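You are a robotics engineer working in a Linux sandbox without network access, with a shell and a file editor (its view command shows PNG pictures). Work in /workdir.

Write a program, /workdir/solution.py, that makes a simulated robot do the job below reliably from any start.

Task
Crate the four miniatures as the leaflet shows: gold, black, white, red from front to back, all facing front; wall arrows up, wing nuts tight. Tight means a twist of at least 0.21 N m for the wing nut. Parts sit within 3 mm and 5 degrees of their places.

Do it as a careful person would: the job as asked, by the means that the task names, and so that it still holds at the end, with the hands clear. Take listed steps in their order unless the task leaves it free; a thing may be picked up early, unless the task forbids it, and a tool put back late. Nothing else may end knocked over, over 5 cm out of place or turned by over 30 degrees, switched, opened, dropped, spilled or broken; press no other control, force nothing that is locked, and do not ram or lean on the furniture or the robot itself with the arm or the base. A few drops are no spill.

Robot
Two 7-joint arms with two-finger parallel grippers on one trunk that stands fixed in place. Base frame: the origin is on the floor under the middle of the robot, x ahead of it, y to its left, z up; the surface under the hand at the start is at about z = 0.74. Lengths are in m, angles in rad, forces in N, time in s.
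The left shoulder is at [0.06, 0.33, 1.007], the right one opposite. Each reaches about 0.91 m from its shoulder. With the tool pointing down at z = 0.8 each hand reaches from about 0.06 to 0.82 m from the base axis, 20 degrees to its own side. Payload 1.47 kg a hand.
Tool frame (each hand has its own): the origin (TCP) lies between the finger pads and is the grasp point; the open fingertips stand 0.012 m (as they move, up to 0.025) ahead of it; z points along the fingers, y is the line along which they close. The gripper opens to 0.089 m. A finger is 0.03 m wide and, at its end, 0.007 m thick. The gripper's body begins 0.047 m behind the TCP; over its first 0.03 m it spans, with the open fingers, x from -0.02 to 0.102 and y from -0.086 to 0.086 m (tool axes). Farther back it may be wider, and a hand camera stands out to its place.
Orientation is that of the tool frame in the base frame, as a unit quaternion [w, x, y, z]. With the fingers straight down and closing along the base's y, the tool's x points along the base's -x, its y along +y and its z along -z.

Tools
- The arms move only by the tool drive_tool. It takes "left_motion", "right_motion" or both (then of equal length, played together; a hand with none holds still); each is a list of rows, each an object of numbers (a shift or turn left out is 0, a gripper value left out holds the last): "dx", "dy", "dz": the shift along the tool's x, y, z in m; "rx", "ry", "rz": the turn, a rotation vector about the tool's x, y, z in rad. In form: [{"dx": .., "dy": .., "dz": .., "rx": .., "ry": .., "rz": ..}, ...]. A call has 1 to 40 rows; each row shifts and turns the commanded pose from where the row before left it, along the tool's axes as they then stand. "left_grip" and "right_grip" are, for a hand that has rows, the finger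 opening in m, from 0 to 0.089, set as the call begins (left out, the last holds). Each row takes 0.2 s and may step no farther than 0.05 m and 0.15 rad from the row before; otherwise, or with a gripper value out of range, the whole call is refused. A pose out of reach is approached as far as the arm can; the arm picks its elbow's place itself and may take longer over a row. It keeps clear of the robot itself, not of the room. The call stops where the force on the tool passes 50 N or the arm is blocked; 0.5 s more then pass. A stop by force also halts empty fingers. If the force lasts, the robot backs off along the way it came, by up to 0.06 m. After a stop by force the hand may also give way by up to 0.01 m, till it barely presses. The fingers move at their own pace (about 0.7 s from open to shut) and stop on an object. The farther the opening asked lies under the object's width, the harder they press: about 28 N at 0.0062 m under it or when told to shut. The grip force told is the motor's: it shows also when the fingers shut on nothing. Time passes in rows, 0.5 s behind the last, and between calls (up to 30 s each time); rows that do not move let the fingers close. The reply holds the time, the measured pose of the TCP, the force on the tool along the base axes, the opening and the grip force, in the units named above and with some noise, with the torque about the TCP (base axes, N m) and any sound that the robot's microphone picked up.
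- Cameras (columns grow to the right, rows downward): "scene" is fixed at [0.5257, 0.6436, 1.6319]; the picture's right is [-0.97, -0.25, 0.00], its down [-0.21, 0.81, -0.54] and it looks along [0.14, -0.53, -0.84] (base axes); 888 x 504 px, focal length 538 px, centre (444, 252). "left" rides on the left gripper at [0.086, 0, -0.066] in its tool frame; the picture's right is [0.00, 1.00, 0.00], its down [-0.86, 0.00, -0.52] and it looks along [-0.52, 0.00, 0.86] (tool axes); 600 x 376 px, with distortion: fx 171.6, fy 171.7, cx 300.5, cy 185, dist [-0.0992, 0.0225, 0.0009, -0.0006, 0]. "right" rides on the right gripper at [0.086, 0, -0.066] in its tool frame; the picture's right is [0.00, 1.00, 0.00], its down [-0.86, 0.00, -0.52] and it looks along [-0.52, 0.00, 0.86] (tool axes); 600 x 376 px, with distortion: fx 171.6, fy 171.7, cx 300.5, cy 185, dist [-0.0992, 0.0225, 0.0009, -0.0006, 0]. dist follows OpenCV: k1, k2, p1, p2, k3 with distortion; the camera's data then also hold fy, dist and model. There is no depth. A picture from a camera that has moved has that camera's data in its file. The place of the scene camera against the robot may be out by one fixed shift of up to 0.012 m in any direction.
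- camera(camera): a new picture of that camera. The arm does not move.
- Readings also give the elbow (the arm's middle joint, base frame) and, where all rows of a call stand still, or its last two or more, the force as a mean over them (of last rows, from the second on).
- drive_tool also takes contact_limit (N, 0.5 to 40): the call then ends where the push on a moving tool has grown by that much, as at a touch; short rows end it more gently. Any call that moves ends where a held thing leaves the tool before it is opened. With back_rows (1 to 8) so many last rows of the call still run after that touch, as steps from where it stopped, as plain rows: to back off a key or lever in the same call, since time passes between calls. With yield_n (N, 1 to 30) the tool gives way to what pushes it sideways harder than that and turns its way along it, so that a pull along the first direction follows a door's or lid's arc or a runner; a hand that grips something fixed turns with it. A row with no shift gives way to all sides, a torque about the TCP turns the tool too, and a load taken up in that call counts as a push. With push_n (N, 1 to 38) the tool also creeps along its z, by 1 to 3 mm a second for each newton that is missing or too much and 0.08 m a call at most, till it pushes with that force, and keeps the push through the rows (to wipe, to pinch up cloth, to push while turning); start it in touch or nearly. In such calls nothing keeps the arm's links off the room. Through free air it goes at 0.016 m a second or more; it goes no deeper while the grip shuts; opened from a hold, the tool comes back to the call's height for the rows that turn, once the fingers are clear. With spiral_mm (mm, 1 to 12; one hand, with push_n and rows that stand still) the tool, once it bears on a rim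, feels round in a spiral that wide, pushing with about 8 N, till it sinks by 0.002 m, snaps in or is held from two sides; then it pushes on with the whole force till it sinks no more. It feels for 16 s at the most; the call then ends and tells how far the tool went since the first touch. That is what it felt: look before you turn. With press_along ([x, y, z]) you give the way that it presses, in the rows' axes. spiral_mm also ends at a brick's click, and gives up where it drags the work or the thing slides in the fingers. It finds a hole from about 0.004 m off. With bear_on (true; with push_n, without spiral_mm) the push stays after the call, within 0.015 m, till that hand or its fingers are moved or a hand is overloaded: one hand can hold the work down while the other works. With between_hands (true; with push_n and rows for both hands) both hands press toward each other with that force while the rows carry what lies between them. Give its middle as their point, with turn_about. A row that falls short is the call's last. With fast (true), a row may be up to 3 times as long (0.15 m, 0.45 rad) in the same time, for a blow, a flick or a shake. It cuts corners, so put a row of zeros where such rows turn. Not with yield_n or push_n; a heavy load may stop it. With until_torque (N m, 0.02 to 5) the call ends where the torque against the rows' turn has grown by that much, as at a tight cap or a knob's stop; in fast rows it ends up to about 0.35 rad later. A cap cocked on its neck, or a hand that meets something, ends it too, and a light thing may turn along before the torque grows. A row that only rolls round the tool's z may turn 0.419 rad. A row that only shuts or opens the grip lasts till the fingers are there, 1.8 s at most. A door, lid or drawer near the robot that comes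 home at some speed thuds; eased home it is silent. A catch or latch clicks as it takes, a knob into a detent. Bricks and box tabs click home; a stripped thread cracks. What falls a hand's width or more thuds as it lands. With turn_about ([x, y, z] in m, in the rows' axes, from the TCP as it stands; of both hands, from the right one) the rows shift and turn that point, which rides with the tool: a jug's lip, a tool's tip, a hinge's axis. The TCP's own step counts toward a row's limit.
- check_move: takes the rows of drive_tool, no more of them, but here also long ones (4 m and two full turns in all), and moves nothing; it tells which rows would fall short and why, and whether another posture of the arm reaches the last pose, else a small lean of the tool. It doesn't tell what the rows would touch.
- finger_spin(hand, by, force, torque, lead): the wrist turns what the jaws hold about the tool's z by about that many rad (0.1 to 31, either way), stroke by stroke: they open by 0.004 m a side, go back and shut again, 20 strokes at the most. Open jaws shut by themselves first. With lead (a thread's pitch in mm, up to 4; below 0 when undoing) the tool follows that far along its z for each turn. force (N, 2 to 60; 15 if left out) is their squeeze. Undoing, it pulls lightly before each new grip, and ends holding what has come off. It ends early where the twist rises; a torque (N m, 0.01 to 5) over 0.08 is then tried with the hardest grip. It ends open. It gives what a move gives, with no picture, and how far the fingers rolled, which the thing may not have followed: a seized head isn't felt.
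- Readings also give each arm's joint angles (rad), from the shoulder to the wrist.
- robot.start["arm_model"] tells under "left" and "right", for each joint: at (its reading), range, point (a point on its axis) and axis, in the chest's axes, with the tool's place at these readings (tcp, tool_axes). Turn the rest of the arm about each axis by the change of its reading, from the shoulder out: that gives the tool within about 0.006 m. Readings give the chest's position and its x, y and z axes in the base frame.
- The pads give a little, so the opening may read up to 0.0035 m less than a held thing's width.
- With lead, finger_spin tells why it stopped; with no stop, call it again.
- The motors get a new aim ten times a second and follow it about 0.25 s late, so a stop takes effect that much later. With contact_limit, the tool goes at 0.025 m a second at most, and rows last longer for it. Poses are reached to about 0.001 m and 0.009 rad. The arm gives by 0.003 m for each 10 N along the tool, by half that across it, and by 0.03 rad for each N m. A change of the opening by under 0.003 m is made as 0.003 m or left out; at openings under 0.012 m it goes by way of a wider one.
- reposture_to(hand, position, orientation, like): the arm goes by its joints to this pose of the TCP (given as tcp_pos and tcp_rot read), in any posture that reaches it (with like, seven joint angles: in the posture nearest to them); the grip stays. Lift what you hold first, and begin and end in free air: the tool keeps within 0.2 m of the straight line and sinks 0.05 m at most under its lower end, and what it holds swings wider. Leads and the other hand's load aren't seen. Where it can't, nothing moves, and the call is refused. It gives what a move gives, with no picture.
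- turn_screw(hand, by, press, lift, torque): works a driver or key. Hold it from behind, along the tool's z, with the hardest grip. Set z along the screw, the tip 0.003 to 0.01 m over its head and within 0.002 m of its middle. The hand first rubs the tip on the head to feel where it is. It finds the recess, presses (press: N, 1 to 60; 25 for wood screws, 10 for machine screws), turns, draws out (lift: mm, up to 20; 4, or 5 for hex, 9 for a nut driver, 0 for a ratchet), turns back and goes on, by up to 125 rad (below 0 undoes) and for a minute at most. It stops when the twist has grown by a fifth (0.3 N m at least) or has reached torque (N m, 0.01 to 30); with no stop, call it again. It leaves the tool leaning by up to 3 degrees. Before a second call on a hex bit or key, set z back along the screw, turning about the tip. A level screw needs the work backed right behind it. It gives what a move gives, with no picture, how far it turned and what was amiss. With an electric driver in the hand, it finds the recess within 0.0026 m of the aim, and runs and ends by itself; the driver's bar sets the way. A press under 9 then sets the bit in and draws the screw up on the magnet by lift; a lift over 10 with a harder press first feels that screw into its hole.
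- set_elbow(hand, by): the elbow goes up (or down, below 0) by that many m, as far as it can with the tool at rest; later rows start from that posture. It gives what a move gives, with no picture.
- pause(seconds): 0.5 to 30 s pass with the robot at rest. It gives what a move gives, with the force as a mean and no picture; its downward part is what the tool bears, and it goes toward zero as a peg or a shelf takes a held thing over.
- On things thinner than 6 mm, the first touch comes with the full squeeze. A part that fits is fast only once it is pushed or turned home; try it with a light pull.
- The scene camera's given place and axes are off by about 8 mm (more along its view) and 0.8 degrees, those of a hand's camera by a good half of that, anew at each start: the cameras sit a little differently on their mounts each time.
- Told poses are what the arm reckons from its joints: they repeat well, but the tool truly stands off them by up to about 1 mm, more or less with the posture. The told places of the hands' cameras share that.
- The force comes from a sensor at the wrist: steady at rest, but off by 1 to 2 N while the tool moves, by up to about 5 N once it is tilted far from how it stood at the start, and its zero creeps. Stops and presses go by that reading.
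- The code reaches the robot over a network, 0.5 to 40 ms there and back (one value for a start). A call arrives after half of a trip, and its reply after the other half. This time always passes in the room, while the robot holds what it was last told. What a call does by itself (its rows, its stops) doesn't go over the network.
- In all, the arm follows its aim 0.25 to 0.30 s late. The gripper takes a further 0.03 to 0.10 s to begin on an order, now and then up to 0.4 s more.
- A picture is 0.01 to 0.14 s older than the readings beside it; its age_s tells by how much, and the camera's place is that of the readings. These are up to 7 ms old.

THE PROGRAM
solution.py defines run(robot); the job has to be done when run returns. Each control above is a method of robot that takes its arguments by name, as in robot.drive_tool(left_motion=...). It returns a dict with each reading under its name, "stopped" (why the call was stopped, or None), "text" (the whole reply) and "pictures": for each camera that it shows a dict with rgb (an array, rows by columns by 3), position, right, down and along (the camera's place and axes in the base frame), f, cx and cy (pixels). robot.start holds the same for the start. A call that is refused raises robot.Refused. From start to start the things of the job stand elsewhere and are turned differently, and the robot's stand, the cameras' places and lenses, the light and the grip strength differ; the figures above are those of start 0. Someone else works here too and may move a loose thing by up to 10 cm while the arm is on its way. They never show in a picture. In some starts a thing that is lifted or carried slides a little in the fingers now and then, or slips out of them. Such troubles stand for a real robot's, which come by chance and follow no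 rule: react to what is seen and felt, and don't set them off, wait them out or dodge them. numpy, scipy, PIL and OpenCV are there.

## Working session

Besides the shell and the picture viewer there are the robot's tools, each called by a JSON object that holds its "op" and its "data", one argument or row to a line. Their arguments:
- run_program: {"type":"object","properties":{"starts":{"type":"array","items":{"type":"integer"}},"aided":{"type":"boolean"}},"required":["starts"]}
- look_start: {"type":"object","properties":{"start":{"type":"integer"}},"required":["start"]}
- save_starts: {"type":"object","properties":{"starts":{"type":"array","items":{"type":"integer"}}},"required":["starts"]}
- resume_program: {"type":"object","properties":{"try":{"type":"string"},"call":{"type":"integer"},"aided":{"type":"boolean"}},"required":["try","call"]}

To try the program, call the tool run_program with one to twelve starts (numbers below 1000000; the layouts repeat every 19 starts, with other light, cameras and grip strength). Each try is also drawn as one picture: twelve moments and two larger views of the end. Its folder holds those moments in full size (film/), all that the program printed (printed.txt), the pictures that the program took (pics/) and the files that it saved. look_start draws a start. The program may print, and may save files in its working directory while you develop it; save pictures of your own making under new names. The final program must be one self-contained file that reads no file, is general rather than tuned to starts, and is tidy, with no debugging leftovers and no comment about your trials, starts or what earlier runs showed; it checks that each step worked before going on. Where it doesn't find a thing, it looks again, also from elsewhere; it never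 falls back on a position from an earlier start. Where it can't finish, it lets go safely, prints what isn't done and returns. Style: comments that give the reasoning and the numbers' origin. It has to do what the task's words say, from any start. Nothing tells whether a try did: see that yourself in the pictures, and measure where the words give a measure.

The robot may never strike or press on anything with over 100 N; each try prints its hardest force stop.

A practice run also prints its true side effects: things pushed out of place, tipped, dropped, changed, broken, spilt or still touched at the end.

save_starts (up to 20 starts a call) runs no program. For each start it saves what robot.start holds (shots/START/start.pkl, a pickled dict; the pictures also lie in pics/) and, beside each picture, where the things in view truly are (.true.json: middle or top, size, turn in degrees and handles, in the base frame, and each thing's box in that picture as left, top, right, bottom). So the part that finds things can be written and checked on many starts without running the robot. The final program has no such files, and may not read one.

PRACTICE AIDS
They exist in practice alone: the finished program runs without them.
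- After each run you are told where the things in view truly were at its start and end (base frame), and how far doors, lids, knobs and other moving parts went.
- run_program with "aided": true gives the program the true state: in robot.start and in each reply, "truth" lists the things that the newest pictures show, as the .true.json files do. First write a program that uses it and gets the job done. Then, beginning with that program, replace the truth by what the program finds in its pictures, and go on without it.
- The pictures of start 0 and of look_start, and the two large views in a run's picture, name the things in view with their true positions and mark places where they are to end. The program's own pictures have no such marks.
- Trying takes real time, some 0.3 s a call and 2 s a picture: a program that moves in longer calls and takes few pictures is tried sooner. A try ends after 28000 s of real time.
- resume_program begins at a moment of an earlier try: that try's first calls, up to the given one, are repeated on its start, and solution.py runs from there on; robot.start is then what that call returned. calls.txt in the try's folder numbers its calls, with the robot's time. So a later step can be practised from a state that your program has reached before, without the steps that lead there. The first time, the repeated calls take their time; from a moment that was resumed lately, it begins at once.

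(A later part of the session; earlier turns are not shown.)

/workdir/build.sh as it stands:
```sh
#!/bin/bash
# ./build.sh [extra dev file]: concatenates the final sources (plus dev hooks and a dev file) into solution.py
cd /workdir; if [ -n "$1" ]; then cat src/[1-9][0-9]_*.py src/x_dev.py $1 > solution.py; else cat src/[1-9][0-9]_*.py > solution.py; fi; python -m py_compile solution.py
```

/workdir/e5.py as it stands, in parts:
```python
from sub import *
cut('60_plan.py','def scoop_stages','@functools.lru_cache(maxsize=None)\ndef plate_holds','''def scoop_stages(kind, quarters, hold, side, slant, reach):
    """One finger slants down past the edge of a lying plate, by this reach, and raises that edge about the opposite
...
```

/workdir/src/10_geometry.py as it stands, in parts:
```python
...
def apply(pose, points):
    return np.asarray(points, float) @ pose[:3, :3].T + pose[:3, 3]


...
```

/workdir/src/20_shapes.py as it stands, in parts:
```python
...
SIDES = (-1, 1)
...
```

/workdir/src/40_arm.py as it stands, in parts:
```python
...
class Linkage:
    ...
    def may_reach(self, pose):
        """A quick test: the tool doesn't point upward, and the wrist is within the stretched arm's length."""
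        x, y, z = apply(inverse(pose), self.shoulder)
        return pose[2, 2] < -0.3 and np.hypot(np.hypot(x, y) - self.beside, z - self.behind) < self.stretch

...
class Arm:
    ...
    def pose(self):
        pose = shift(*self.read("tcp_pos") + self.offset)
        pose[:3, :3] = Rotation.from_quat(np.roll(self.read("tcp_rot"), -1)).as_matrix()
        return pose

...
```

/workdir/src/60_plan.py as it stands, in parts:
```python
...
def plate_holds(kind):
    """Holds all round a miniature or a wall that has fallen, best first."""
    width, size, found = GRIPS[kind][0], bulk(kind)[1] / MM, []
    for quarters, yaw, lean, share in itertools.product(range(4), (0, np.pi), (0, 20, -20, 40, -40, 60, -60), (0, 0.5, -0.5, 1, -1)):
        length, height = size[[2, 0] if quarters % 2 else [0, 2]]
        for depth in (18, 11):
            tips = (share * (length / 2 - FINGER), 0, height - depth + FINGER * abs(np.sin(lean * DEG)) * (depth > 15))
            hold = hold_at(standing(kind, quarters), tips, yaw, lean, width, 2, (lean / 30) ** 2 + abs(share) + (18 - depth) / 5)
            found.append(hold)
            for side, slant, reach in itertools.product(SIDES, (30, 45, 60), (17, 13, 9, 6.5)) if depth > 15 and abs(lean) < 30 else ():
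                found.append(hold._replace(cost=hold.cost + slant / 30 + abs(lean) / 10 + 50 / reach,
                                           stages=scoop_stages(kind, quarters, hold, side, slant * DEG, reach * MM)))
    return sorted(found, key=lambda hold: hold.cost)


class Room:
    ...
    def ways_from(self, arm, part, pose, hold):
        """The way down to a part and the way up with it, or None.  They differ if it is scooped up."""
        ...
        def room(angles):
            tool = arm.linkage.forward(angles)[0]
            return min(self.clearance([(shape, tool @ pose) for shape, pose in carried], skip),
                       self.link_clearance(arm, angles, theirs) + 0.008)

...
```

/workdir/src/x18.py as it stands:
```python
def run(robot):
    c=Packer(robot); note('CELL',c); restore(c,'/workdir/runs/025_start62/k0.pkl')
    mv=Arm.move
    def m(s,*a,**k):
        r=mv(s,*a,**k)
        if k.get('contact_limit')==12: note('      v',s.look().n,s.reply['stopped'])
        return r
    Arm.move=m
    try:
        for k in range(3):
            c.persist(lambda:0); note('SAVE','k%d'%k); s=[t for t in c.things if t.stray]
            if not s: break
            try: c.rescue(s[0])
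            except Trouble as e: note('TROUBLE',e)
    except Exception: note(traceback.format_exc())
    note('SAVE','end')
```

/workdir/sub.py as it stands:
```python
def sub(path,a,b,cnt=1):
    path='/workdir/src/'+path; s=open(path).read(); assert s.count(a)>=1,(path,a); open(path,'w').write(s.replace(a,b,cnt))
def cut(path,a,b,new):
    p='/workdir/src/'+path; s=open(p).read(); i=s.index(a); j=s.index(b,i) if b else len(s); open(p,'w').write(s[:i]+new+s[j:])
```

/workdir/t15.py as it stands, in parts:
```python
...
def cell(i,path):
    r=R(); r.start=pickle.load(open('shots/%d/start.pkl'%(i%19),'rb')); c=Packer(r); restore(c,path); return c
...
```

View /workdir/v/a.png

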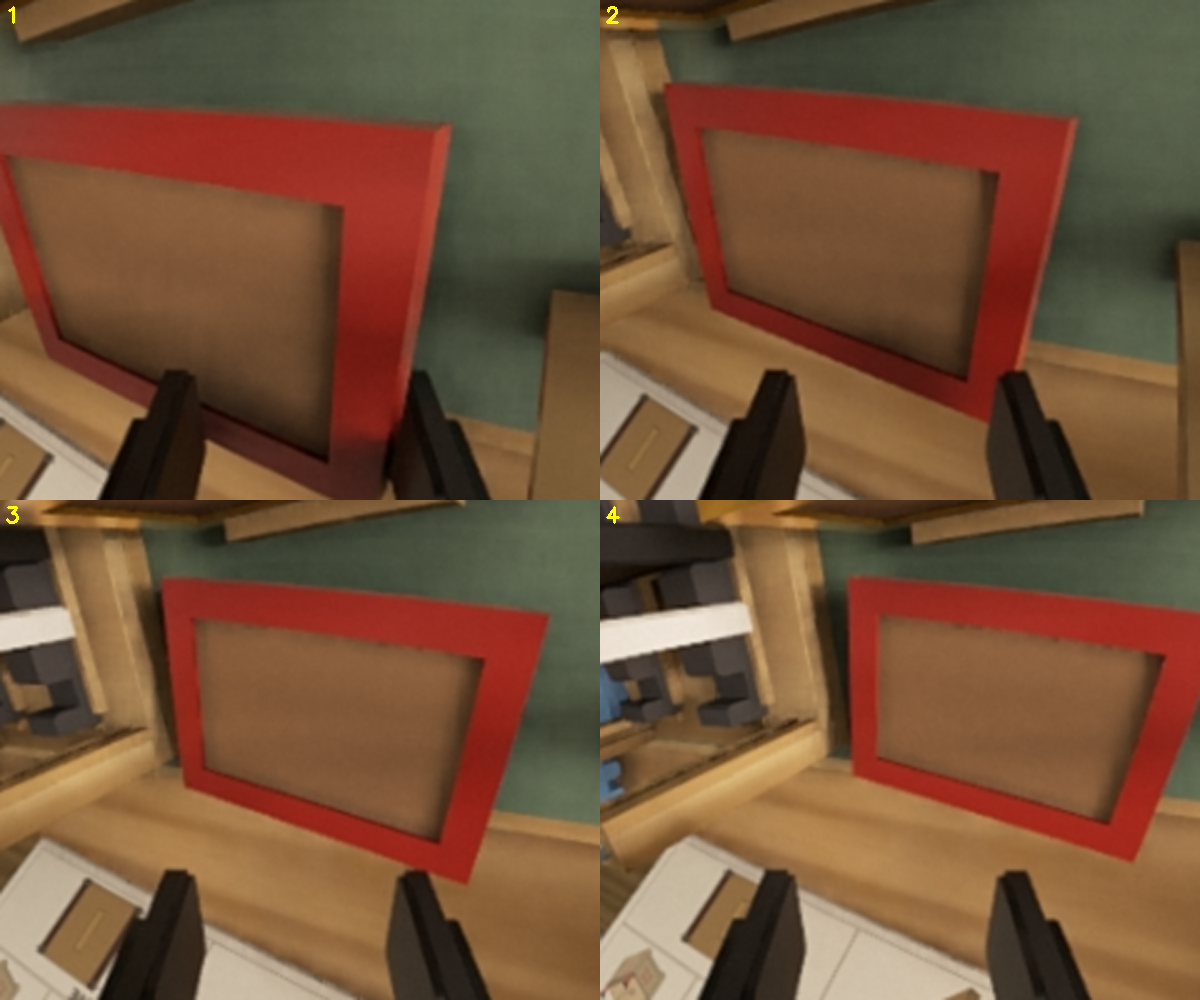

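```bash
cd /workdir && grep " 620.6 s" runs/025_start62/calls.txt | tail -1; python - <<'E'
from sub import *
sub('60_plan.py','itertools.product(SIDES, (30, 45, 60), (17, 13, 9, 6.5))','itertools.product(SIDES, (32, 40, 48), (17, 13, 9, 6.5))')
E
sed -i 's/k0.pkl/k1.pkl/; s/range(3)/range(2)/' src/x18.py; ./build.sh src/x18.py; cat > t35.py <<'E'
from t15 import *
c=cell(62,'runs/025_start62/k1.pkl'); p=[t for t in c.things if t.stray][0]
for h in plate_holds('miniature'):
    if h.stages:
        for a in c.arms:
            tool=p.pose@h.stages[0][0]
            if a.linkage.may_reach(tool) and c.room.ways_from(a,p,p.pose,h): print(a.hand,'%.1f'%h.cost,tool[:3,2],apply(h.pose,(0,0,.024))*1e3,'%.3f'%h.stages[0][1])
E
python t35.py | head -20
```

```text
285 620.6 s camera
left 10.6 [ 0.68  0.2  -0.7 ] [50.68  0.05 11.98] 0.039
left 12.7 [ 0.68  0.2  -0.7 ] [50.68  0.05 11.98] 0.037
```

```bash
cd /workdir && ls && wc -l src/*.py | tail -40 && cat build.sh && ls runs | tail -30
```

```text
__pycache__
ba.py
bak
build.sh
cache_0.pkl
cache_1.pkl
cache_10.pkl
cache_11.pkl
cache_13.pkl
cache_14.pkl
cache_15.pkl
cache_16.pkl
cache_17.pkl
cache_18.pkl
cache_2.pkl
cache_3.pkl
cache_4.pkl
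cache_5.pkl
cache_6.pkl
cache_7.pkl
cache_8.pkl
cache_9.pkl
cal.pkl
dev.py
dry.txt
e1.py
e2.py
e3.py
e4.py
e5.py
geo.py
kin.py
layouts.txt
lg.sh
met.py
pics
runs
sh.sh
shots
solution.py
src
start0
sub.py
t1.py
t10.py
t11.py
t12.py
t13.py
t14.py
t15.py
t16.py
t17.py
t18.py
t19.py
t2.py
t20.py
t21.py
t22.py
t23.py
t24.py
t25.py
t26.py
t27.py
t28.py
t29.py
t3.py
t30.py
t31.py
t32.py
t33.py
t34.py
t35.py
t4.py
t5.py
t6.py
t7.py
t8.py
t9.py
tr.sh
util.py
v
    82 src/10_geometry.py
   238 src/20_shapes.py
   231 src/30_fit.py
   241 src/40_arm.py
   341 src/50_find.py
   159 src/55_locate.py
   295 src/60_plan.py
    28 src/65_leaflet.py
   351 src/70_job.py
   385 src/80_handle.py
   266 src/90_pack.py
    11 src/x1.py
    11 src/x10.py
    34 src/x11.py
    30 src/x12.py
    21 src/x12b.py
    11 src/x13.py
    10 src/x14.py
     4 src/x15.py
    43 src/x16.py
    13 src/x17.py
    16 src/x18.py
    12 src/x2.py
    17 src/x3.py
    19 src/x4.py
    20 src/x5.py
    19 src/x6.py
    20 src/x7.py
    31 src/x8.py
     5 src/x9.py
    79 src/x_base.py
    27 src/x_dev.py
  3070 total
#!/bin/bash
# ./build.sh [extra dev file]: concatenates the final sources (plus dev hooks and a dev file) into solution.py
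cd /workdir; if [ -n "$1" ]; then cat src/[1-9][0-9]_*.py src/x_dev.py $1 > solution.py; else cat src/[1-9][0-9]_*.py > solution.py; fi; python -m py_compile solution.py
022_start47
022_start48
022_start49
022_start51
022_start52
022_start53
023_start54
023_start55
023_start56
023_start57
023_start60
023_start62
023_start64
023_start65
023_start66
023_start67
023_start69
023_start72
024_start54
024_start55
024_start56
024_start60
024_start62
024_start64
024_start65
024_start66
024_start67
024_start72
025_start62
026_start62
```

```bash
cd /workdir && cat src/90_pack.py
```

```text
# ------------------------------------------------------------------ the job

class Packer(Fastener):
    def pending(self):
        return [step for step in LEAFLET if not any(t.step is step and t.seat is not None for t in self.things)]

    def variants(self, step):
        """The poses that count as a step's seat."""
        return [step.seat @ turn(z=yaw * DEG) for yaw in range(0, 360, {"miniature": 360, "nut": 90}.get(step.kind, 180))]

    def open_above(self, part, goal, things):
        """Whether a part can come straight down to a pose past these things."""
        skin = apply(goal, part.shape.skin)
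        column = np.vstack([skin + (0, 0, z) for z in np.arange(0, 0.15, 0.006)])
        return all(t.distance(column) > 1.5 * MM for t in things if t is not part)

    def plan(self, part, pose, step):
        """The move that takes a part from a pose to a step's seat, or None."""
        goals = [shift(z=LET_GO[step.kind] * MM) @ self.crate.pose @ seat for seat in self.variants(step)]
        if pose[2, 2] > 0.7 and self.open_above(part, goals[0], [t for t in self.things if t.stray]):
            return self.room.best_move(part, pose, goals)
        return None

    def misplaced(self, part, seat):
        """How far a part's middle is from that of a seat (crate's frame), and the angle between them."""
        middle = shift(*part.shape.bounds.mean(0))
        return gap(self.crate.pose @ seat @ middle, part.pose @ middle)

    def surroundings(self, pull, margin):
        """The zone within so many mm of the crate, as it stands and as it is drawn nearer."""
        reach = 88 + margin
        return Thing("zone", self.crate.pose, Shape([box((-reach - pull / MM, reach), (-reach, reach), (-20, 60), drawn=False)]))

    def set_aside(self, parts, zone, useful):
        """Stands one of the parts upright on a free spot that is useful for it.  If none can be stood up
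        from where it lies, one is first laid down elsewhere.  False if neither can be done."""
        for upright, part in [(True, p) for p in parts] + [(False, p) for p in parts if p.pose[2, 2] < 0.7 or p.kind == "nut"]:
            roll = 90 * round(np.arctan2(*part.pose[2, 1:3]) / (np.pi / 2))
            rest, yaws = resting(part.kind, roll)[0], (0, 180)
            if part.kind == "nut":
                # Quite upright, it would have the fingers in the mat; from a tilt of 20 degrees it rights itself.
                yaws = np.array((90, 45, 135, 0, 180, -90)) * (1 if upright else -1)
                rest = shift(z=4.5 * MM) @ turn(x=20 * DEG) if upright and roll else rest
            elif upright and roll:
                rest = shift(z=MM) @ resting(part.kind, roll - np.sign(roll) * TIPPED[part.kind])[0]
            spots = (spot for spot in itertools.islice(self.free_spots(part, 0.04 if part.kind == "nut" else 0.02, [zone]), 40) if useful(part, spot))
            goals = [spot @ turn(z=yaw * DEG) @ rest for spot in itertools.islice(spots, 8) for yaw in yaws]
            move = self.room.best_move(part, part.pose, goals, None if upright else holds(part.kind))
            if move:
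                note('ASIDE', part.kind, upright, roll, move.arm.hand, 'cost %.1f' % move.hold.cost, 'from', part.middle * 1000, 'to', move.goal[:3, 3] * 1000)
                self.pick(part, move)
                self.set_down(move.arm, move.goal, move.target)
                return True
        note('NO ASIDE', parts[0].kind, [p.middle * 1000 for p in parts])
        return False

    def rack(self, plate):
        """Stands a plate in a free rack: right way up if the arm can turn it that far, or else on its side or its
        head, from where the next move turns it on.  False if it can't be brought nearer to upright."""
        in_rack = abs(plate.pose[2, 1]) < 0.1 and plate.extent[0][2] < self.board.pose[2, 3] + 4 * MM
        wrong = round(np.arccos(plate.pose[2, 2].clip(-1, 1)) / (np.pi / 2)) if in_rack else 3
        for quarters in ((0,), (1, 3), (2,))[:max(wrong, 1)]:
            goals = [rack @ turn(z=yaw) @ standing(plate.kind, count)
                     for rack in rack_places(plate.kind, self.board) for yaw in (0, np.pi) for count in quarters]
            goals = [goal for goal in goals if self.open_above(plate, goal, self.others(self.board))]
            goals.sort(key=lambda goal: gap(goal, plate.pose)[1])
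            move = goals and self.room.best_move(plate, plate.pose, goals, plate_holds(plate.kind))
            if move:
                note('RACK', plate.kind, plate.colour, quarters, move.arm.hand, 'cost %.1f' % move.hold.cost, 'stages', len(move.hold.stages), 'tool z', move.source.poses[0][:3, 2], 'to', move.goal[:3, 3] * 1000)
                self.pick(plate, move)
                self.set_down(move.arm, move.goal, move.target)
                return True
        note('NO RACK', plate.kind, plate.colour)
        return False

    def rescue(self, part):
        """Takes a part to where it stands by itself.  False if no arm can get at it."""
        if part.kind in RACK_DEPTH:
            return self.rack(part)
        return self.set_aside([part], self.surroundings(0, 52), lambda *_: True)

    def pull_needed(self):
        """How much nearer the crate has to come for an upright hand to reach all studs."""
        def reached(pull):
            # 60 mm over the stud and 15 mm farther out leave room for the approach.
            studs = apply(shift(0.015 - pull) @ self.crate.pose, [(STUD * x * MM, STUD * y * MM, 0.24) for x, y in CORNERS])
            return all(any(arm.linkage.may_reach(pointing_down(stud, 0)) for arm in self.arms) for stud in studs)

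        return next(filter(reached, np.arange(0, 0.12, 0.01)), 0.12)

    def stays_in_reach(self, part, pose):
        """Whether a blue comb or a batten can be taken from this pose to its seats when its turn comes:
        with the miniatures in the crate, or with the crate drawn near and walled in."""
        now, walled = self.crate.pose, part.kind == "batten"
        filling = box((-89, 89), (-89, 89), (0, POST_TOP - 3)) if walled else box((-55, 55), (-66, 66), (0, FLOOR + COMB_BACK + FRAME_HEIGHT))
        self.arrange([self.crate], [shift(-self.pull_needed() * walled) @ now])
        self.things.append(Thing("fixture", self.crate.pose, Shape([filling])))
        reached = all(self.plan(part, pose, step) for step in LEAFLET if step.kind == part.kind)
        self.things.pop()
        self.arrange([self.crate], [now])
        return reached

    def make_room(self):
        """Clears away what is in the crate's path, and what its contents would put out of the gripper's reach."""
        pull = self.pull_needed()
        note('PULL', pull)
        for part in self.parts("blue comb") + self.parts("batten") + self.parts("nut"):
            self.recover()
            # The gripper's body is 52 mm wide to each side, and a nut may have to be taken from any side.
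            zone = self.surroundings(pull, 60 if part.kind == "nut" else 10)
            in_path = part.kind != "blue comb" and zone.distance(apply(part.pose, part.shape.skin)) < 0
            if in_path or part.kind != "nut" and not self.stays_in_reach(part, part.pose):
                if part.vague:
                    self.look_closer(part)
                self.set_aside([part], zone, (lambda *_: True) if part.kind == "nut" else self.stays_in_reach)

    def draw_near(self):
        if self.pull_needed():
            self.drag(self.parts("wall", True)[0], shift(-self.pull_needed()) @ self.crate.pose)

    def push_home(self, home):
        """Slides the shut crate back to where it stood, by the lid's handle."""
        self.follow_crate(self.look_at(self.nearer_arm(self.crate.middle), self.crate.middle, 0.26, 0))
        for beyond in (0, 0.5, 1):
            distance, angle = gap(self.crate.pose, home)
            note('HOME', as_six(inverse(home) @ self.crate.pose) * 1000)
            if distance > 1.5 * MM or angle > DEG:
                # The arm and the pads give, so the crate stays behind; later tries aim past its place.
                self.drag(self.parts("lid", True)[0], between(self.crate.pose, home, 1 + beyond))
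        note('HOME', as_six(inverse(home) @ self.crate.pose) * 1000)

    def sits_well(self, part, seat):
        """The task allows 3 mm and 5 degrees; a measurement is good to about 0.7 mm and 1 degree."""
        distance, angle = self.misplaced(part, seat)
        note('   PLACED', part.kind, 'off %.1f mm %.1f deg' % (distance * 1000, angle / DEG), part.middle * 1000)
        return distance < 2.5 * MM and angle < 4 * DEG

    def install(self, part, move, step):
        """Puts a part in a step's seat."""
        note('MOVE', step.kind, step.colour, move.arm.hand, 'cost %.1f' % move.hold.cost, 'lean %d' % np.degrees(np.arccos(-move.hold.pose[2, 2])), 'open %.3f %.3f' % (move.source.opening, move.target.opening), len(move.source.poses), len(move.target.poses), 'from', part.middle * 1000)
        raised, entry = shift(z=LET_GO[part.kind] * MM), (ENTRY[part.kind] - LET_GO[part.kind]) * MM
        seat, part.step = inverse(raised @ self.crate.pose) @ move.goal, step
        self.pick(part, move)
        if not self.insert(move.arm, move.target, lambda: raised @ self.crate.pose @ self.allowance(part.kind, seat),
                           entry, min(3 * MM, 0.6 * entry)):
            raise Trouble(f"the {part.kind} doesn't go in")
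        if part.kind == "nut":
            self.start_thread(move.arm, part, seat)
        elif not (self.leave(part, move) and self.sits_well(part, seat)):
            # One pair of pictures can mislead; three more from other sides decide.
            seen = self.measure(part, [view for yaw in (60, 0, -60) for view in self.look_at(move.arm, part.middle, 0.22, yaw)])
            if not (seen and self.sits_well(part, seat)):
                part.seat = None
                raise missing(part)

    def advance(self, steps):
        """Makes one move toward doing these steps, which are of one kind and may be done in any order."""
        strays = [t for t in self.things if t.stray]
        for part, step in itertools.product(strays, steps):
            # One that slipped just over its seat may have dropped home.
            if (part.kind, part.colour) == step[:2] and part.kind != "nut" and any(self.sits_well(part, seat) for seat in self.variants(step)):
                part.seat, part.step, part.stray = inverse(self.crate.pose) @ part.pose, step, False
                return
        if any(map(self.rescue, strays)):
            return
        for step in steps:
            parts = [part for part in self.parts(step.kind) if part.colour == step.colour and not part.stray]
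            for part in parts:
                if part.vague:
                    self.look_closer(part)
                move = self.plan(part, part.pose, step)
                if move:
                    return self.install(part, move, step)
            if parts and step.kind in LOOSE_PARTS and self.set_aside(
                    parts, self.surroundings(0, 52), lambda part, spot: self.plan(part, spot, step)):
                return
        # A fallen part may be shut in by one that is packed, which then has to come out again.
        for stray in strays:
            for part in sorted(self.parts(steps[0].kind, True), key=lambda part: np.linalg.norm(part.middle - stray.middle))[:2]:
                if part.kind != "nut" and self.rescue(part):
                    return
        raise Trouble(f"no {steps[0].kind} can be brought to its place")

    def recover(self):
        """Puts down what is still held, and finds what has gone astray."""
        for arm in self.arms:
            if arm.held:
                self.set_down(arm, *arm.held.refuge)
        for part in self.things:
            if part.lost:
                self.seek(part)

    def persist(self, action, *arguments):
        """Tries something up to six times."""
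        for left in range(5, -1, -1):
            try:
                self.recover()
                return action(*arguments)
            except Trouble as trouble:
                note('TROUBLE', trouble, self.left.reply['stopped'], [a.opening for a in self.arms])
                if not left:
                    raise

    def reach_step(self, number):
        """Works on until so many of the leaflet's steps are done.  A fallen plate takes up to six moves."""
        for _ in range(16):
            steps = self.pending()
            if len(LEAFLET) - len(steps) >= number:
                return
            self.persist(self.advance, [step for step in steps if step.kind == steps[0].kind])
        raise Trouble(f"the {steps[0].kind} keeps going astray")

    def pack(self):
        views = self.survey()
        self.refine(views, self.touch_mat())
        note('SAVE', 'survey')
        self.fill(self.crate.pose)

    def fill(self, home):
        for number, step in enumerate(LEAFLET):
            if number in (0, 2, 8):     # at the start, before the first miniature, and before the first wall
                self.persist(self.make_room)
            if number == 9:
                self.persist(self.draw_near)
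            self.reach_step(number + 1)
            for nut in self.parts("nut", True):
                if not nut.tight:
                    self.persist(self.screw_down, nut)
            note('SAVE', 'step%d' % number)
        self.persist(self.push_home, home)

    def empty_hands(self):
        """Puts down what is still held: where it came from, or else straight under the hand."""
        for arm in self.arms:
            try:
                if arm.held:
                    self.set_down(arm, *arm.held.refuge)
            finally:
                if arm.held:
                    arm.move(shift(z=self.board.pose[2, 3] - arm.aim[2, 3]) @ arm.aim, step=4 * MM, contact_limit=4)
                    self.release(arm, arm.opening + 0.014)

    def undone(self):
        counts = collections.Counter(step.kind for step in self.pending())
        counts["nut to be tightened"] = sum(not nut.tight for nut in self.parts("nut", True))
        return ", ".join(f"{count} x {kind}" for kind, count in counts.items() if count) or "sliding the crate back"


def run(robot):
    packer = Packer(robot)
    note('CELL', packer)
    # Whatever goes wrong, the hands are emptied and taken clear.
    try:
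        packer.pack()
        print("The crate is packed and shut.")
    except Exception as trouble:
        note(traceback.format_exc())
        print(f"Stopped: {trouble}.  Not done: {packer.undone()}.")
    for action in [packer.empty_hands] + [functools.partial(packer.go, arm, arm.park) for arm in packer.arms]:
        try:
            action()
        except Exception as trouble:
            print(f"While withdrawing: {trouble}.")
    note('SAVE', 'end')
```

```bash
cd /workdir && cat src/80_handle.py
```

```text
# ------------------------------------------------------------------ handling parts

# How far a fit may move a part in its seat, and one in the fingers (in the tool's axes).
SEATED = (0.002, 0.002, 0.002, 0.02, 0.02, 0.02)
GRIPPED = np.array((0.003, 0.0002, 0.003, 0.003, 0.04, 0.003))
# Aims (mm) for a part that catches on the rim of its seat; the errors of sight stay under 1.5 mm.
FEELS = [(0, 0), (0, 0)] + [(r * np.cos(a), r * np.sin(a)) for r in (0.8, 1.5) for a in np.arange(6) * 2.4 + r]


def gripping(arm, part):
    """Whether the shut jaws stand as wide as the part."""
    hold = part.move.hold
    return max(hold.width - hold.give, EMPTY) < arm.opening < hold.width + 0.002


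def between_pads(pose, hold):
    """A part's pose on the tool as the pads allow it: centred and in line with them, but slid and swung at will."""
    return nudge(as_six(pose @ hold.pose) * (1, 0, 1, 0, 1, 0)) @ inverse(hold.pose)


class Handler(Cell):
    """Takes parts up and sets them down."""

    def watch(self, worker, way, point):
        """Brings the idle arm to look on from the side: a hand's own camera sees a flat part
        only edge on, and can't tell how it has swung or slid between the pads."""
        lowest = worker.linkage.solve(way.poses[0], way.angles)
        theirs = np.vstack([worker.hull(angles) for angles in (worker.angles, lowest) if angles is not None])
        for angles in itertools.islice(self.room.watch_postures(worker.other, point, theirs), 4):
            if self.swing(worker.other, angles):
                break
        note('   watch', not worker.other.parked, worker.other.pose[:3, 3] - point)

    def observe(self, arm):
        """The working hand's picture, and the other's if it is looking on."""
        views = [arm.look()]
        if not arm.other.parked:
            views.append(arm.other.look())
            views[1].watched, views[1].mount = views[0], copy.copy(views[1].mount)
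        return views

    def measure(self, part, views):
        """Measures the crate, and against it a part that is held or packed.  False if the part isn't seen there."""
        self.follow_crate(views, part)
        before, slack, guesses = part.pose, np.array(SEATED), [part.pose]
        if part.hand:
            # It may have slid down by some mm, and swung.  A nut is too small to be measured better than it was gripped.
            slack = (GRIPPED.reshape(2, 3) @ np.abs(before[:3, :3])).ravel()
            slack *= (0.2, 1, 1, 1, 0.3, 1) if part.kind == "nut" else 1
            guesses = [turn(y=swung * DEG) @ between_pads(shift(*-slid * MM * views[0].tool[2, :3]) @ before, part.move.hold)
                       for slid, swung in ((0, 0), (4, 0), (8, 0), (4, 6), (4, -6), (12, 0))]
        best, pose = 0.0, before
        for part.pose in guesses:
            reaches = (8, 5, 3, 2) if part.hand and part.kind != "nut" else (4, 2)
            (support, count), = fit(views, [part], {part: slack}, self.things, reaches)
            if support > best + 0.03:
                best, pose = support, part.pose
            if best > 0.65:
                break
        seen = best > 0.45 and count > 30
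        part.pose = pose if seen else before
        if seen:
            free = {self.crate: np.multiply(NUDGED, 0.5), part: slack / 2, **{v.mount: ASKEW for v in views if v.watched}}
            fit(views, [t for t in self.shell() if t is not part] + [part], free, self.things, (2, 2))
        part.seat = None if part.hand else inverse(self.crate.pose) @ part.pose
        note('   ', part.kind, '%.2f %d' % (best, count), as_six(part.pose @ part.move.hold.pose if part.hand else part.seat) * 1000)
        self.arrange()
        return seen

    def check_hold(self, arm):
        if not gripping(arm, arm.held):
            raise Trouble(f"the {arm.held.kind} has twisted in the fingers")

    def creep(self, arm, *goals):
        """Moves where nothing should be touched, slowly enough to stop softly if something is."""
        if not arm.move(*goals, step=5 * MM, contact_limit=8):
            raise Trouble(f"the {arm.hand} hand was stopped on its way down")

    def descend(self, arm, way, height):
        """Comes down a way until this high over its end."""
        self.go(arm, way.angles)
        arm.exit = way.poses
        self.creep(arm, *[pose for pose in way.poses[::-1] if pose[2, 3] > way.poses[0][2, 3] + height - MM])

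    def touch_mat(self):
        """Sight leaves the board's height open by 3 mm, too much for a nut.  One touch with shut fingers,
        on a spot where a nut could stand, settles it.  Returns how much higher it lies than was seen."""
        arm, probe = self.right, Thing("nut", np.eye(4))
        way = next(filter(None, (self.room.way_to(arm, probe, spot, holds("nut")[0]) for spot in self.free_spots(probe, 0.012))), None)
        if way is None:
            raise Trouble("no spot on the mat is free")
        arm.grip(0)
        self.descend(arm, way, 0)
        rest = arm.read("contact_force")[2]
        for _ in range(18):
            arm.move(shift(z=-MM) @ arm.aim)
            if arm.read("contact_force")[2] > rest + 2:
                rise = arm.pose[2, 3] - tip_reach(0) - self.board.pose[2, 3]
                note('TOUCH rise %.2f z %.2f' % (rise * 1000, (rise + self.board.pose[2, 3]) * 1000), arm.read("contact_force")[2] - rest, arm.opening)
                arm.retreat()
                return rise
        raise Trouble("the mat is not where it was seen")

    def confirm(self, part, view):
        """Measures a part anew where it lies.  False if it isn't there: true fits find 0.55 to 0.9 of its edges."""
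        if part.seat is not None:
            self.measure(part, [view])
            return True
        if part.stray:      # it has just been measured from five sides
            return True
        before, small = part.pose, part.kind == "nut"
        (support, count), = fit([view], [part], {part: slack_at_rest(part)}, self.things, (4, 3, 2) if small else (8, 5, 3, 2))
        note('   confirm', '%.2f %d' % (support, count), as_six(inverse(before) @ part.pose) * 1000, 'views', view.n)
        seen = support > (0.35 if small else 0.5) and count >= 20
        part.pose = part.pose if seen else before
        if small:
            bed(part, self.ground(part.middle)[0])
        return seen or count < 20

    def reach_round(self, arm, part, move):
        """Brings the open fingers round a part, from 40 mm away.  False if something stops them."""
        back, stages = move.source.back, move.hold.stages
        tool = part.pose @ (stages[0][0] if stages else move.hold.pose)
        # A part that leans would drop when the upper finger pushes it, so the lower one meets it first.
        tool = tool @ shift(y=MM * np.sign(tool[2, 1]) * (abs(tool[2, 1]) > 0.15 and not stages))
        # A lying nut's lower wing may touch the ground, so the fingers feel for that and stay just over it.
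        feel = 2.5 * MM * (part.kind == "nut" and part.pose[2, 2] < 0.7)
        if arm.move(shift(*0.04 * back) @ tool, shift(*6 * MM * back) @ tool, step=5 * MM, contact_limit=6):
            if not arm.move(shift(z=-feel) @ tool, step=MM, contact_limit=4) and feel:
                note('   ground', (arm.pose[:3, 3] - tool[:3, 3]) * 1000, arm.read('contact_force'))
                arm.move(shift(z=MM) @ arm.aim)
        note('   down', as_six(inverse(tool) @ arm.pose) * 1000, arm.read('contact_force'), arm.reply['stopped'], 'q3 %.2f' % arm.angles[2])
        if (arm.pose - tool)[:3, 3] @ back > 3 * MM:
            return False
        for pose, opening in stages[1:]:
            arrived = arm.move(part.pose @ pose, step=3 * MM, contact_limit=12)
            note('   scoop', arrived, arm.read('contact_force'), arm.opening)
            if not arrived:
                return False
            if move.hold.width < opening < arm.opening - 5 * MM:
                arm.grip(opening)
        return True

    def grasp(self, part, move):
        """Shuts the fingers on a part."""
        arm, way, part.move = move.arm, move.source, move
        arm.retreat()
        arm.grip(way.opening)
        # A last look from 60 mm up, in case someone has moved the part.
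        self.descend(arm, way, 0.06)
        if self.confirm(part, arm.look()):
            if self.reach_round(arm, part, move):
                arm.grip(0)
                note('   shut %.1f' % (arm.opening * 1000), arm.read('contact_force'), arm.read('gripper_force'))
                if gripping(arm, part):
                    return
                arm.grip(way.opening)
            self.room.failures.append(way.poses[0])
            arm.move(shift(*0.03 * way.back) @ arm.aim, step=5 * MM)
        raise missing(part)

    def pick(self, part, move):
        """Takes a part up into free air."""
        arm, lift = move.arm, move.lift
        self.grasp(part, move)
        # Whatever leans on it will have moved.
        for other in self.others(part):
            other.lost |= other.stray and self.room.clearance([(other.shape, other.pose)], self.others(part) + self.room.fixtures) < 0.01
        part.refuge = (move.goal, move.target) if part.stray else (part.pose, move.source)
        upright = part.pose[2, 2] > 0.7
        part.pose = inverse(move.hold.pose) if move.hold.stages else between_pads(inverse(arm.pose) @ part.pose, move.hold)
        arm.held, arm.exit, part.hand, part.seat, part.stray = part, lift.poses, arm.hand, None, False
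        if "comb" in part.kind and upright:
            part.shape = comb_shape(part.kind, round(arm.opening / MM + 0.5))
        arm.move(shift(*0.025 * lift.back) @ arm.aim, step=6 * MM)
        note('   lifted', arm.read('contact_force'), arm.opening)
        arm.retreat()
        self.check_hold(arm)

    def release(self, arm, opening):
        arm.let_go()
        arm.grip(opening)
        note('   open', arm.read('contact_force'))
        if abs(arm.aim[2, 1]) > 0.5:        # a tipped part lies on the lower finger, which is drawn out from under it
            arm.move(arm.aim @ shift(z=-0.03), step=4 * MM)
        arm.move(shift(z=0.02) @ arm.aim, step=5 * MM)

    def lower(self, arm, tool, entry, beyond=4 * MM):
        """Lowers the tool by feel to a pose and a little beyond.  Returns how far above the pose it ended.
        A stop takes effect 0.25 s late, so the rows are short wherever a touch is likely."""
        rest = arm.read("contact_force")
        legs = [(entry - 4 * MM, MM), (3 * MM, 4 * MM)] if entry > 0.01 else []
        legs, eased = legs + [(-beyond, MM)], 0
        while legs and eased < 6:
            height, step = legs[0]
            if arm.move(shift(z=height) @ tool, step=step, contact_limit=4):
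                legs.pop(0)
                continue
            aside = (arm.read("contact_force") - rest) * (1, 1, 0)
            note('   stop', (arm.pose[:3, 3] - tool[:3, 3]) * 1000, arm.read('contact_force') - rest)
            if np.linalg.norm(aside) < 1.5:
                break
            # It binds in its guides: give way to that, at the arm's 0.15 mm for each newton and a little more.
            tool, eased = shift(*0.25 * MM * aside) @ tool, eased + 1
        note('   lowered', (arm.pose[:3, 3] - tool[:3, 3]) * 1000, arm.read('contact_force') - rest, 'q3 %.2f' % arm.angles[2])
        return arm.pose[2, 3] - tool[2, 3]

    def set_down(self, arm, goal, way):
        """Sets the held part down by feel: a plate in a rack, any other on the mat."""
        part = arm.held
        if part.kind in RACK_DEPTH:
            entry = RACK_DEPTH[part.kind] * MM
            if not self.insert(arm, way, lambda: goal, entry, entry - 5 * MM):
                self.lower(arm, goal @ inverse(part.pose), entry)
        else:
            self.descend(arm, way, 0.04)
            tool = goal @ inverse(part.pose)
            if arm.move(shift(z=6 * MM) @ tool, step=4 * MM, contact_limit=4):
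                self.lower(arm, tool, 0)
        self.release(arm, way.opening)
        # A plate may have toppled, and a part that was let go on its edge has rolled.
        part.vague, part.lost = part.kind == "nut", part.kind in RACK_DEPTH or np.abs(goal[2, :3]).max() < 0.99
        arm.retreat()

    def allowance(self, kind, seat):
        """The seat, moved as the parts under it have settled within their play."""
        if kind == "miniature":
            (y0, x0), (y1, x1) = sorted(tuple(t.seat[1::-1, 3]) for t in self.parts("black comb", True))
            return shift((x0 + x1) / 2) @ seat @ turn(z=-(x1 - x0) / (y1 - y0))
        if kind == "blue comb":
            tops = [apply(t.seat, [(-seat[1, 3], 0, FRAME_HEIGHT * MM)])[0, 0] for t in self.parts("miniature", True)]
            return shift(np.mean(tops)) @ seat
        return seat

    def insert(self, arm, way, place, entry, enough):
        """Brings the held part down between its guides, which begin at the height entry.  place() gives its goal,
        which moves as the crate is measured.  True once it has come within enough of that."""
        part = arm.held
        self.go(arm, way.angles)
        self.check_hold(arm)
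        self.watch(arm, way, place()[:3, 3] + (0, 0, entry))
        self.measure(part, self.observe(arm))
        arm.exit = way.poses
        for feel in FEELS:
            def aim():
                return shift(*np.array(feel) * MM) @ place() @ inverse(part.pose)

            above = [pose for pose in way.poses[::-1] if arm.aim[2, 3] > pose[2, 3] > aim()[2, 3] + entry + 0.03]
            self.creep(arm, *above, shift(z=entry + 10 * MM) @ aim())
            self.check_hold(arm)
            self.measure(part, self.observe(arm))
            tool = arm.centre(shift(z=entry + 3 * MM) @ aim()) @ aim()
            # A wall is let go in its grooves, with nothing under it to feel for.
            height = self.lower(arm, tool, entry, 0 if entry > 0.1 else 4 * MM)
            self.check_hold(arm)
            if height < enough:
                note('   feel', feel)
                return True
            arm.move(shift(z=tool[2, 3] + entry + 8 * MM - arm.aim[2, 3]) @ arm.aim, step=8 * MM)
        return False

    def leave(self, part, move):
        """Lets go of a part in its seat and measures how it sits.  False if it isn't seen there."""
        self.release(move.arm, move.target.opening)
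        move.arm.retreat()
        part.seat = inverse(self.crate.pose) @ shift(z=-LET_GO[part.kind] * MM) @ part.pose
        self.arrange()
        return self.measure(part, self.observe(move.arm))

    def drag(self, part, goal):
        """Slides the crate over the mat to a pose, held by one of its own parts."""
        move = self.room.best_move(part, part.pose, [goal @ part.seat])
        if not move:
            raise Trouble("the crate can't be slid")
        arm = move.arm
        self.grasp(part, move)
        start, slide = arm.pose, goal @ inverse(self.crate.pose)
        # Full and shut, it slides at 12 to 15 N.  Raising the handle by 2.5 mm takes half of its weight off the mat.
        arm.move(shift(z=2.5 * MM * (part.kind == "lid")) @ arm.aim)
        arm.move(flat(*slide[:2, 3], 0, yaw_of(slide)) @ arm.aim, step=4 * MM, contact_limit=25)
        note('   dragged', as_six(slide) * 1000, (arm.pose[:3, 3] - start[:3, 3]) * 1000, arm.read('contact_force'), arm.read('moment'), arm.opening, arm.reply['stopped'])
        arm.move(shift(z=start[2, 3] - arm.pose[2, 3]) @ arm.pose)
        self.arrange([self.crate], [arm.pose @ inverse(start) @ self.crate.pose])
        arm.grip(move.target.opening)
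        arm.exit = move.target.poses
        arm.retreat()
        self.follow_crate([arm.look()])


# ------------------------------------------------------------------ screwing a nut down

# Open by 19 mm, the fingers make a fork that clears the nut's body by 3 mm a side and meets the wings
# after 0.55 rad.  The fingertips go in at 4 mm over the batten, and back over the wings at 29 mm.
FORK, PLAY, FORK_LOW, FORK_HIGH = 0.019, 0.55, 4.0, 29.0
# A stroke runs this far to each side of the middle of the wrist's range, which leaves 1.1 rad for tightening.
STROKE = (np.pi + PLAY) / 2
# Torques in N m: a nut runs at 0.03; the task asks 0.21, and the reading is good to about 0.03.
SNUG, TIGHT = 0.1, 0.3


class Fastener(Handler):
    def spanner(self, arm, nut, height, roll):
        """The upright tool over a nut's stud; at roll 0 the wrist is in the middle of its range."""
        stud = apply(self.crate.pose, nut.seat[:3, 3])
        x, y, _ = stud - arm.linkage.shoulder
        return pointing_down(stud + (0, 0, height * MM + tip_reach(FORK)), np.arctan2(y, x) - roll)

    def roll_of(self, arm, nut, pose):
        return wrap(yaw_of(self.spanner(arm, nut, 0, 0)) - yaw_of(pose))

    def start_thread(self, arm, nut, seat):
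        """A third of a turn under a light push (1 mm of the arm's give is 3 N) makes the thread take."""
        # The nut has found the stud better than the camera could.
        nut.seat = shift(*apply(inverse(self.crate.pose) @ arm.pose, nut.pose[:3, 3])[:2], seat[2, 3])
        self.go(arm.other, arm.other.park)
        arm.move(shift(z=-MM) @ arm.aim)
        arm.roll(min(2.1, 2.8 - self.roll_of(arm, nut, arm.aim)), 0.2, until_torque=2 * SNUG)
        note('   started', arm.pose[:3, 3] * 1000, arm.read('contact_force'), arm.read('moment'), arm.opening, arm.reply['stopped'])
        self.release(arm, FORK)
        self.mark_wings(nut, arm.aim)

    def mark_wings(self, nut, pose):
        nut.seat = flat(*nut.seat[:3, 3], yaw_of(inverse(self.crate.pose) @ pose))
        self.arrange()

    def engage(self, arm, nut):
        """Winds the wrist back over the wings and lowers the fork round them.  Returns the roll."""
        for error in (0, 0.5, -0.5, 1.0, -1.0, 1.5):
            roll = (self.roll_of(arm, nut, nut.pose) + error + 2.4) % np.pi - 2.4
            now = self.roll_of(arm, nut, arm.aim)
            arm.move(self.spanner(arm, nut, FORK_HIGH, now))
            arm.roll(roll - now)
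            if abs(arm.angles[2]) > 0.5:
                # The elbow has drifted.  The swing that sets it upright dips by about 12 mm on its way.
                high = self.spanner(arm, nut, FORK_HIGH + 30, roll)
                angles = arm.linkage.solve(high)
                note('   elbow', arm.angles, angles)
                if angles is not None and arm.move(high):
                    arm.swing(angles)
                arm.move(self.spanner(arm, nut, FORK_HIGH, roll))
            if arm.move(self.spanner(arm, nut, FORK_LOW, roll), step=5 * MM, contact_limit=4):
                return roll
            note('   fork blocked', arm.pose[:3, 3] * 1000 - nut.pose[:3, 3] * 1000, arm.read('contact_force'), error)
        raise Trouble("the fingers don't go round the nut")

    def screw_down(self, nut):
        """Half a turn a stroke till the nut is snug, which takes six turns; then it is tightened."""
        arm = nut.move.arm
        if np.linalg.norm(arm.pose[:3, 3] - nut.middle) > 0.04:
            arm.grip(FORK)
            self.descend(arm, nut.move.target, 0.06)
            self.follow_crate([arm.look()])
        while nut.turns < 10:
            roll = self.engage(arm, nut)
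            idle = arm.read("moment")[2]
            ran = arm.roll(STROKE - roll, until_torque=SNUG)
            end = self.roll_of(arm, nut, arm.aim)
            nut.turns += max(end - PLAY - roll, 0.1) / (2 * np.pi)
            self.mark_wings(nut, arm.aim @ turn(z=-PLAY))
            note('   stroke %.2f' % nut.turns, 'roll %.2f %.2f' % (roll, end), arm.pose[:3, 3] * 1000, arm.read('contact_force'), arm.read('moment'), arm.opening, 'q3 %.2f' % arm.angles[2], ran)
            if not ran and self.tighten(arm, nut, idle):
                note('   TIGHT after %.2f turns' % nut.turns)
                nut.tight = True
                arm.retreat()
                return
        raise Trouble("the nut doesn't take on its thread")

    def tighten(self, arm, nut, idle):
        """Open jaws would be prised apart, so they shut on the nut's body, and the wings come to bear on the pads.
        The torque is read at rest after each small step; it rises by 5 N m a rad at the most."""
        arm.roll(-0.3)
        arm.grip(0)
        torque, steps = 0.0, 0
        while torque < TIGHT and self.roll_of(arm, nut, arm.aim) < 2.85 and steps < 30:
            arm.roll(np.clip((TIGHT + 0.04 - torque) / 5, 0.015, 0.06))
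            torque, steps = arm.read("moment")[2] - idle, steps + 1
        note('   torque %.2f' % torque, 'idle', idle, 'steps', steps, 'roll %.3f' % self.roll_of(arm, nut, arm.pose), arm.read('contact_force'), arm.opening)
        # Across the shut pads the wings stand 0.3 rad behind.
        self.mark_wings(nut, arm.aim @ turn(z=-0.3))
        arm.roll(-0.1)
        arm.grip(FORK)
        arm.roll(-0.2)
        return torque >= TIGHT
```

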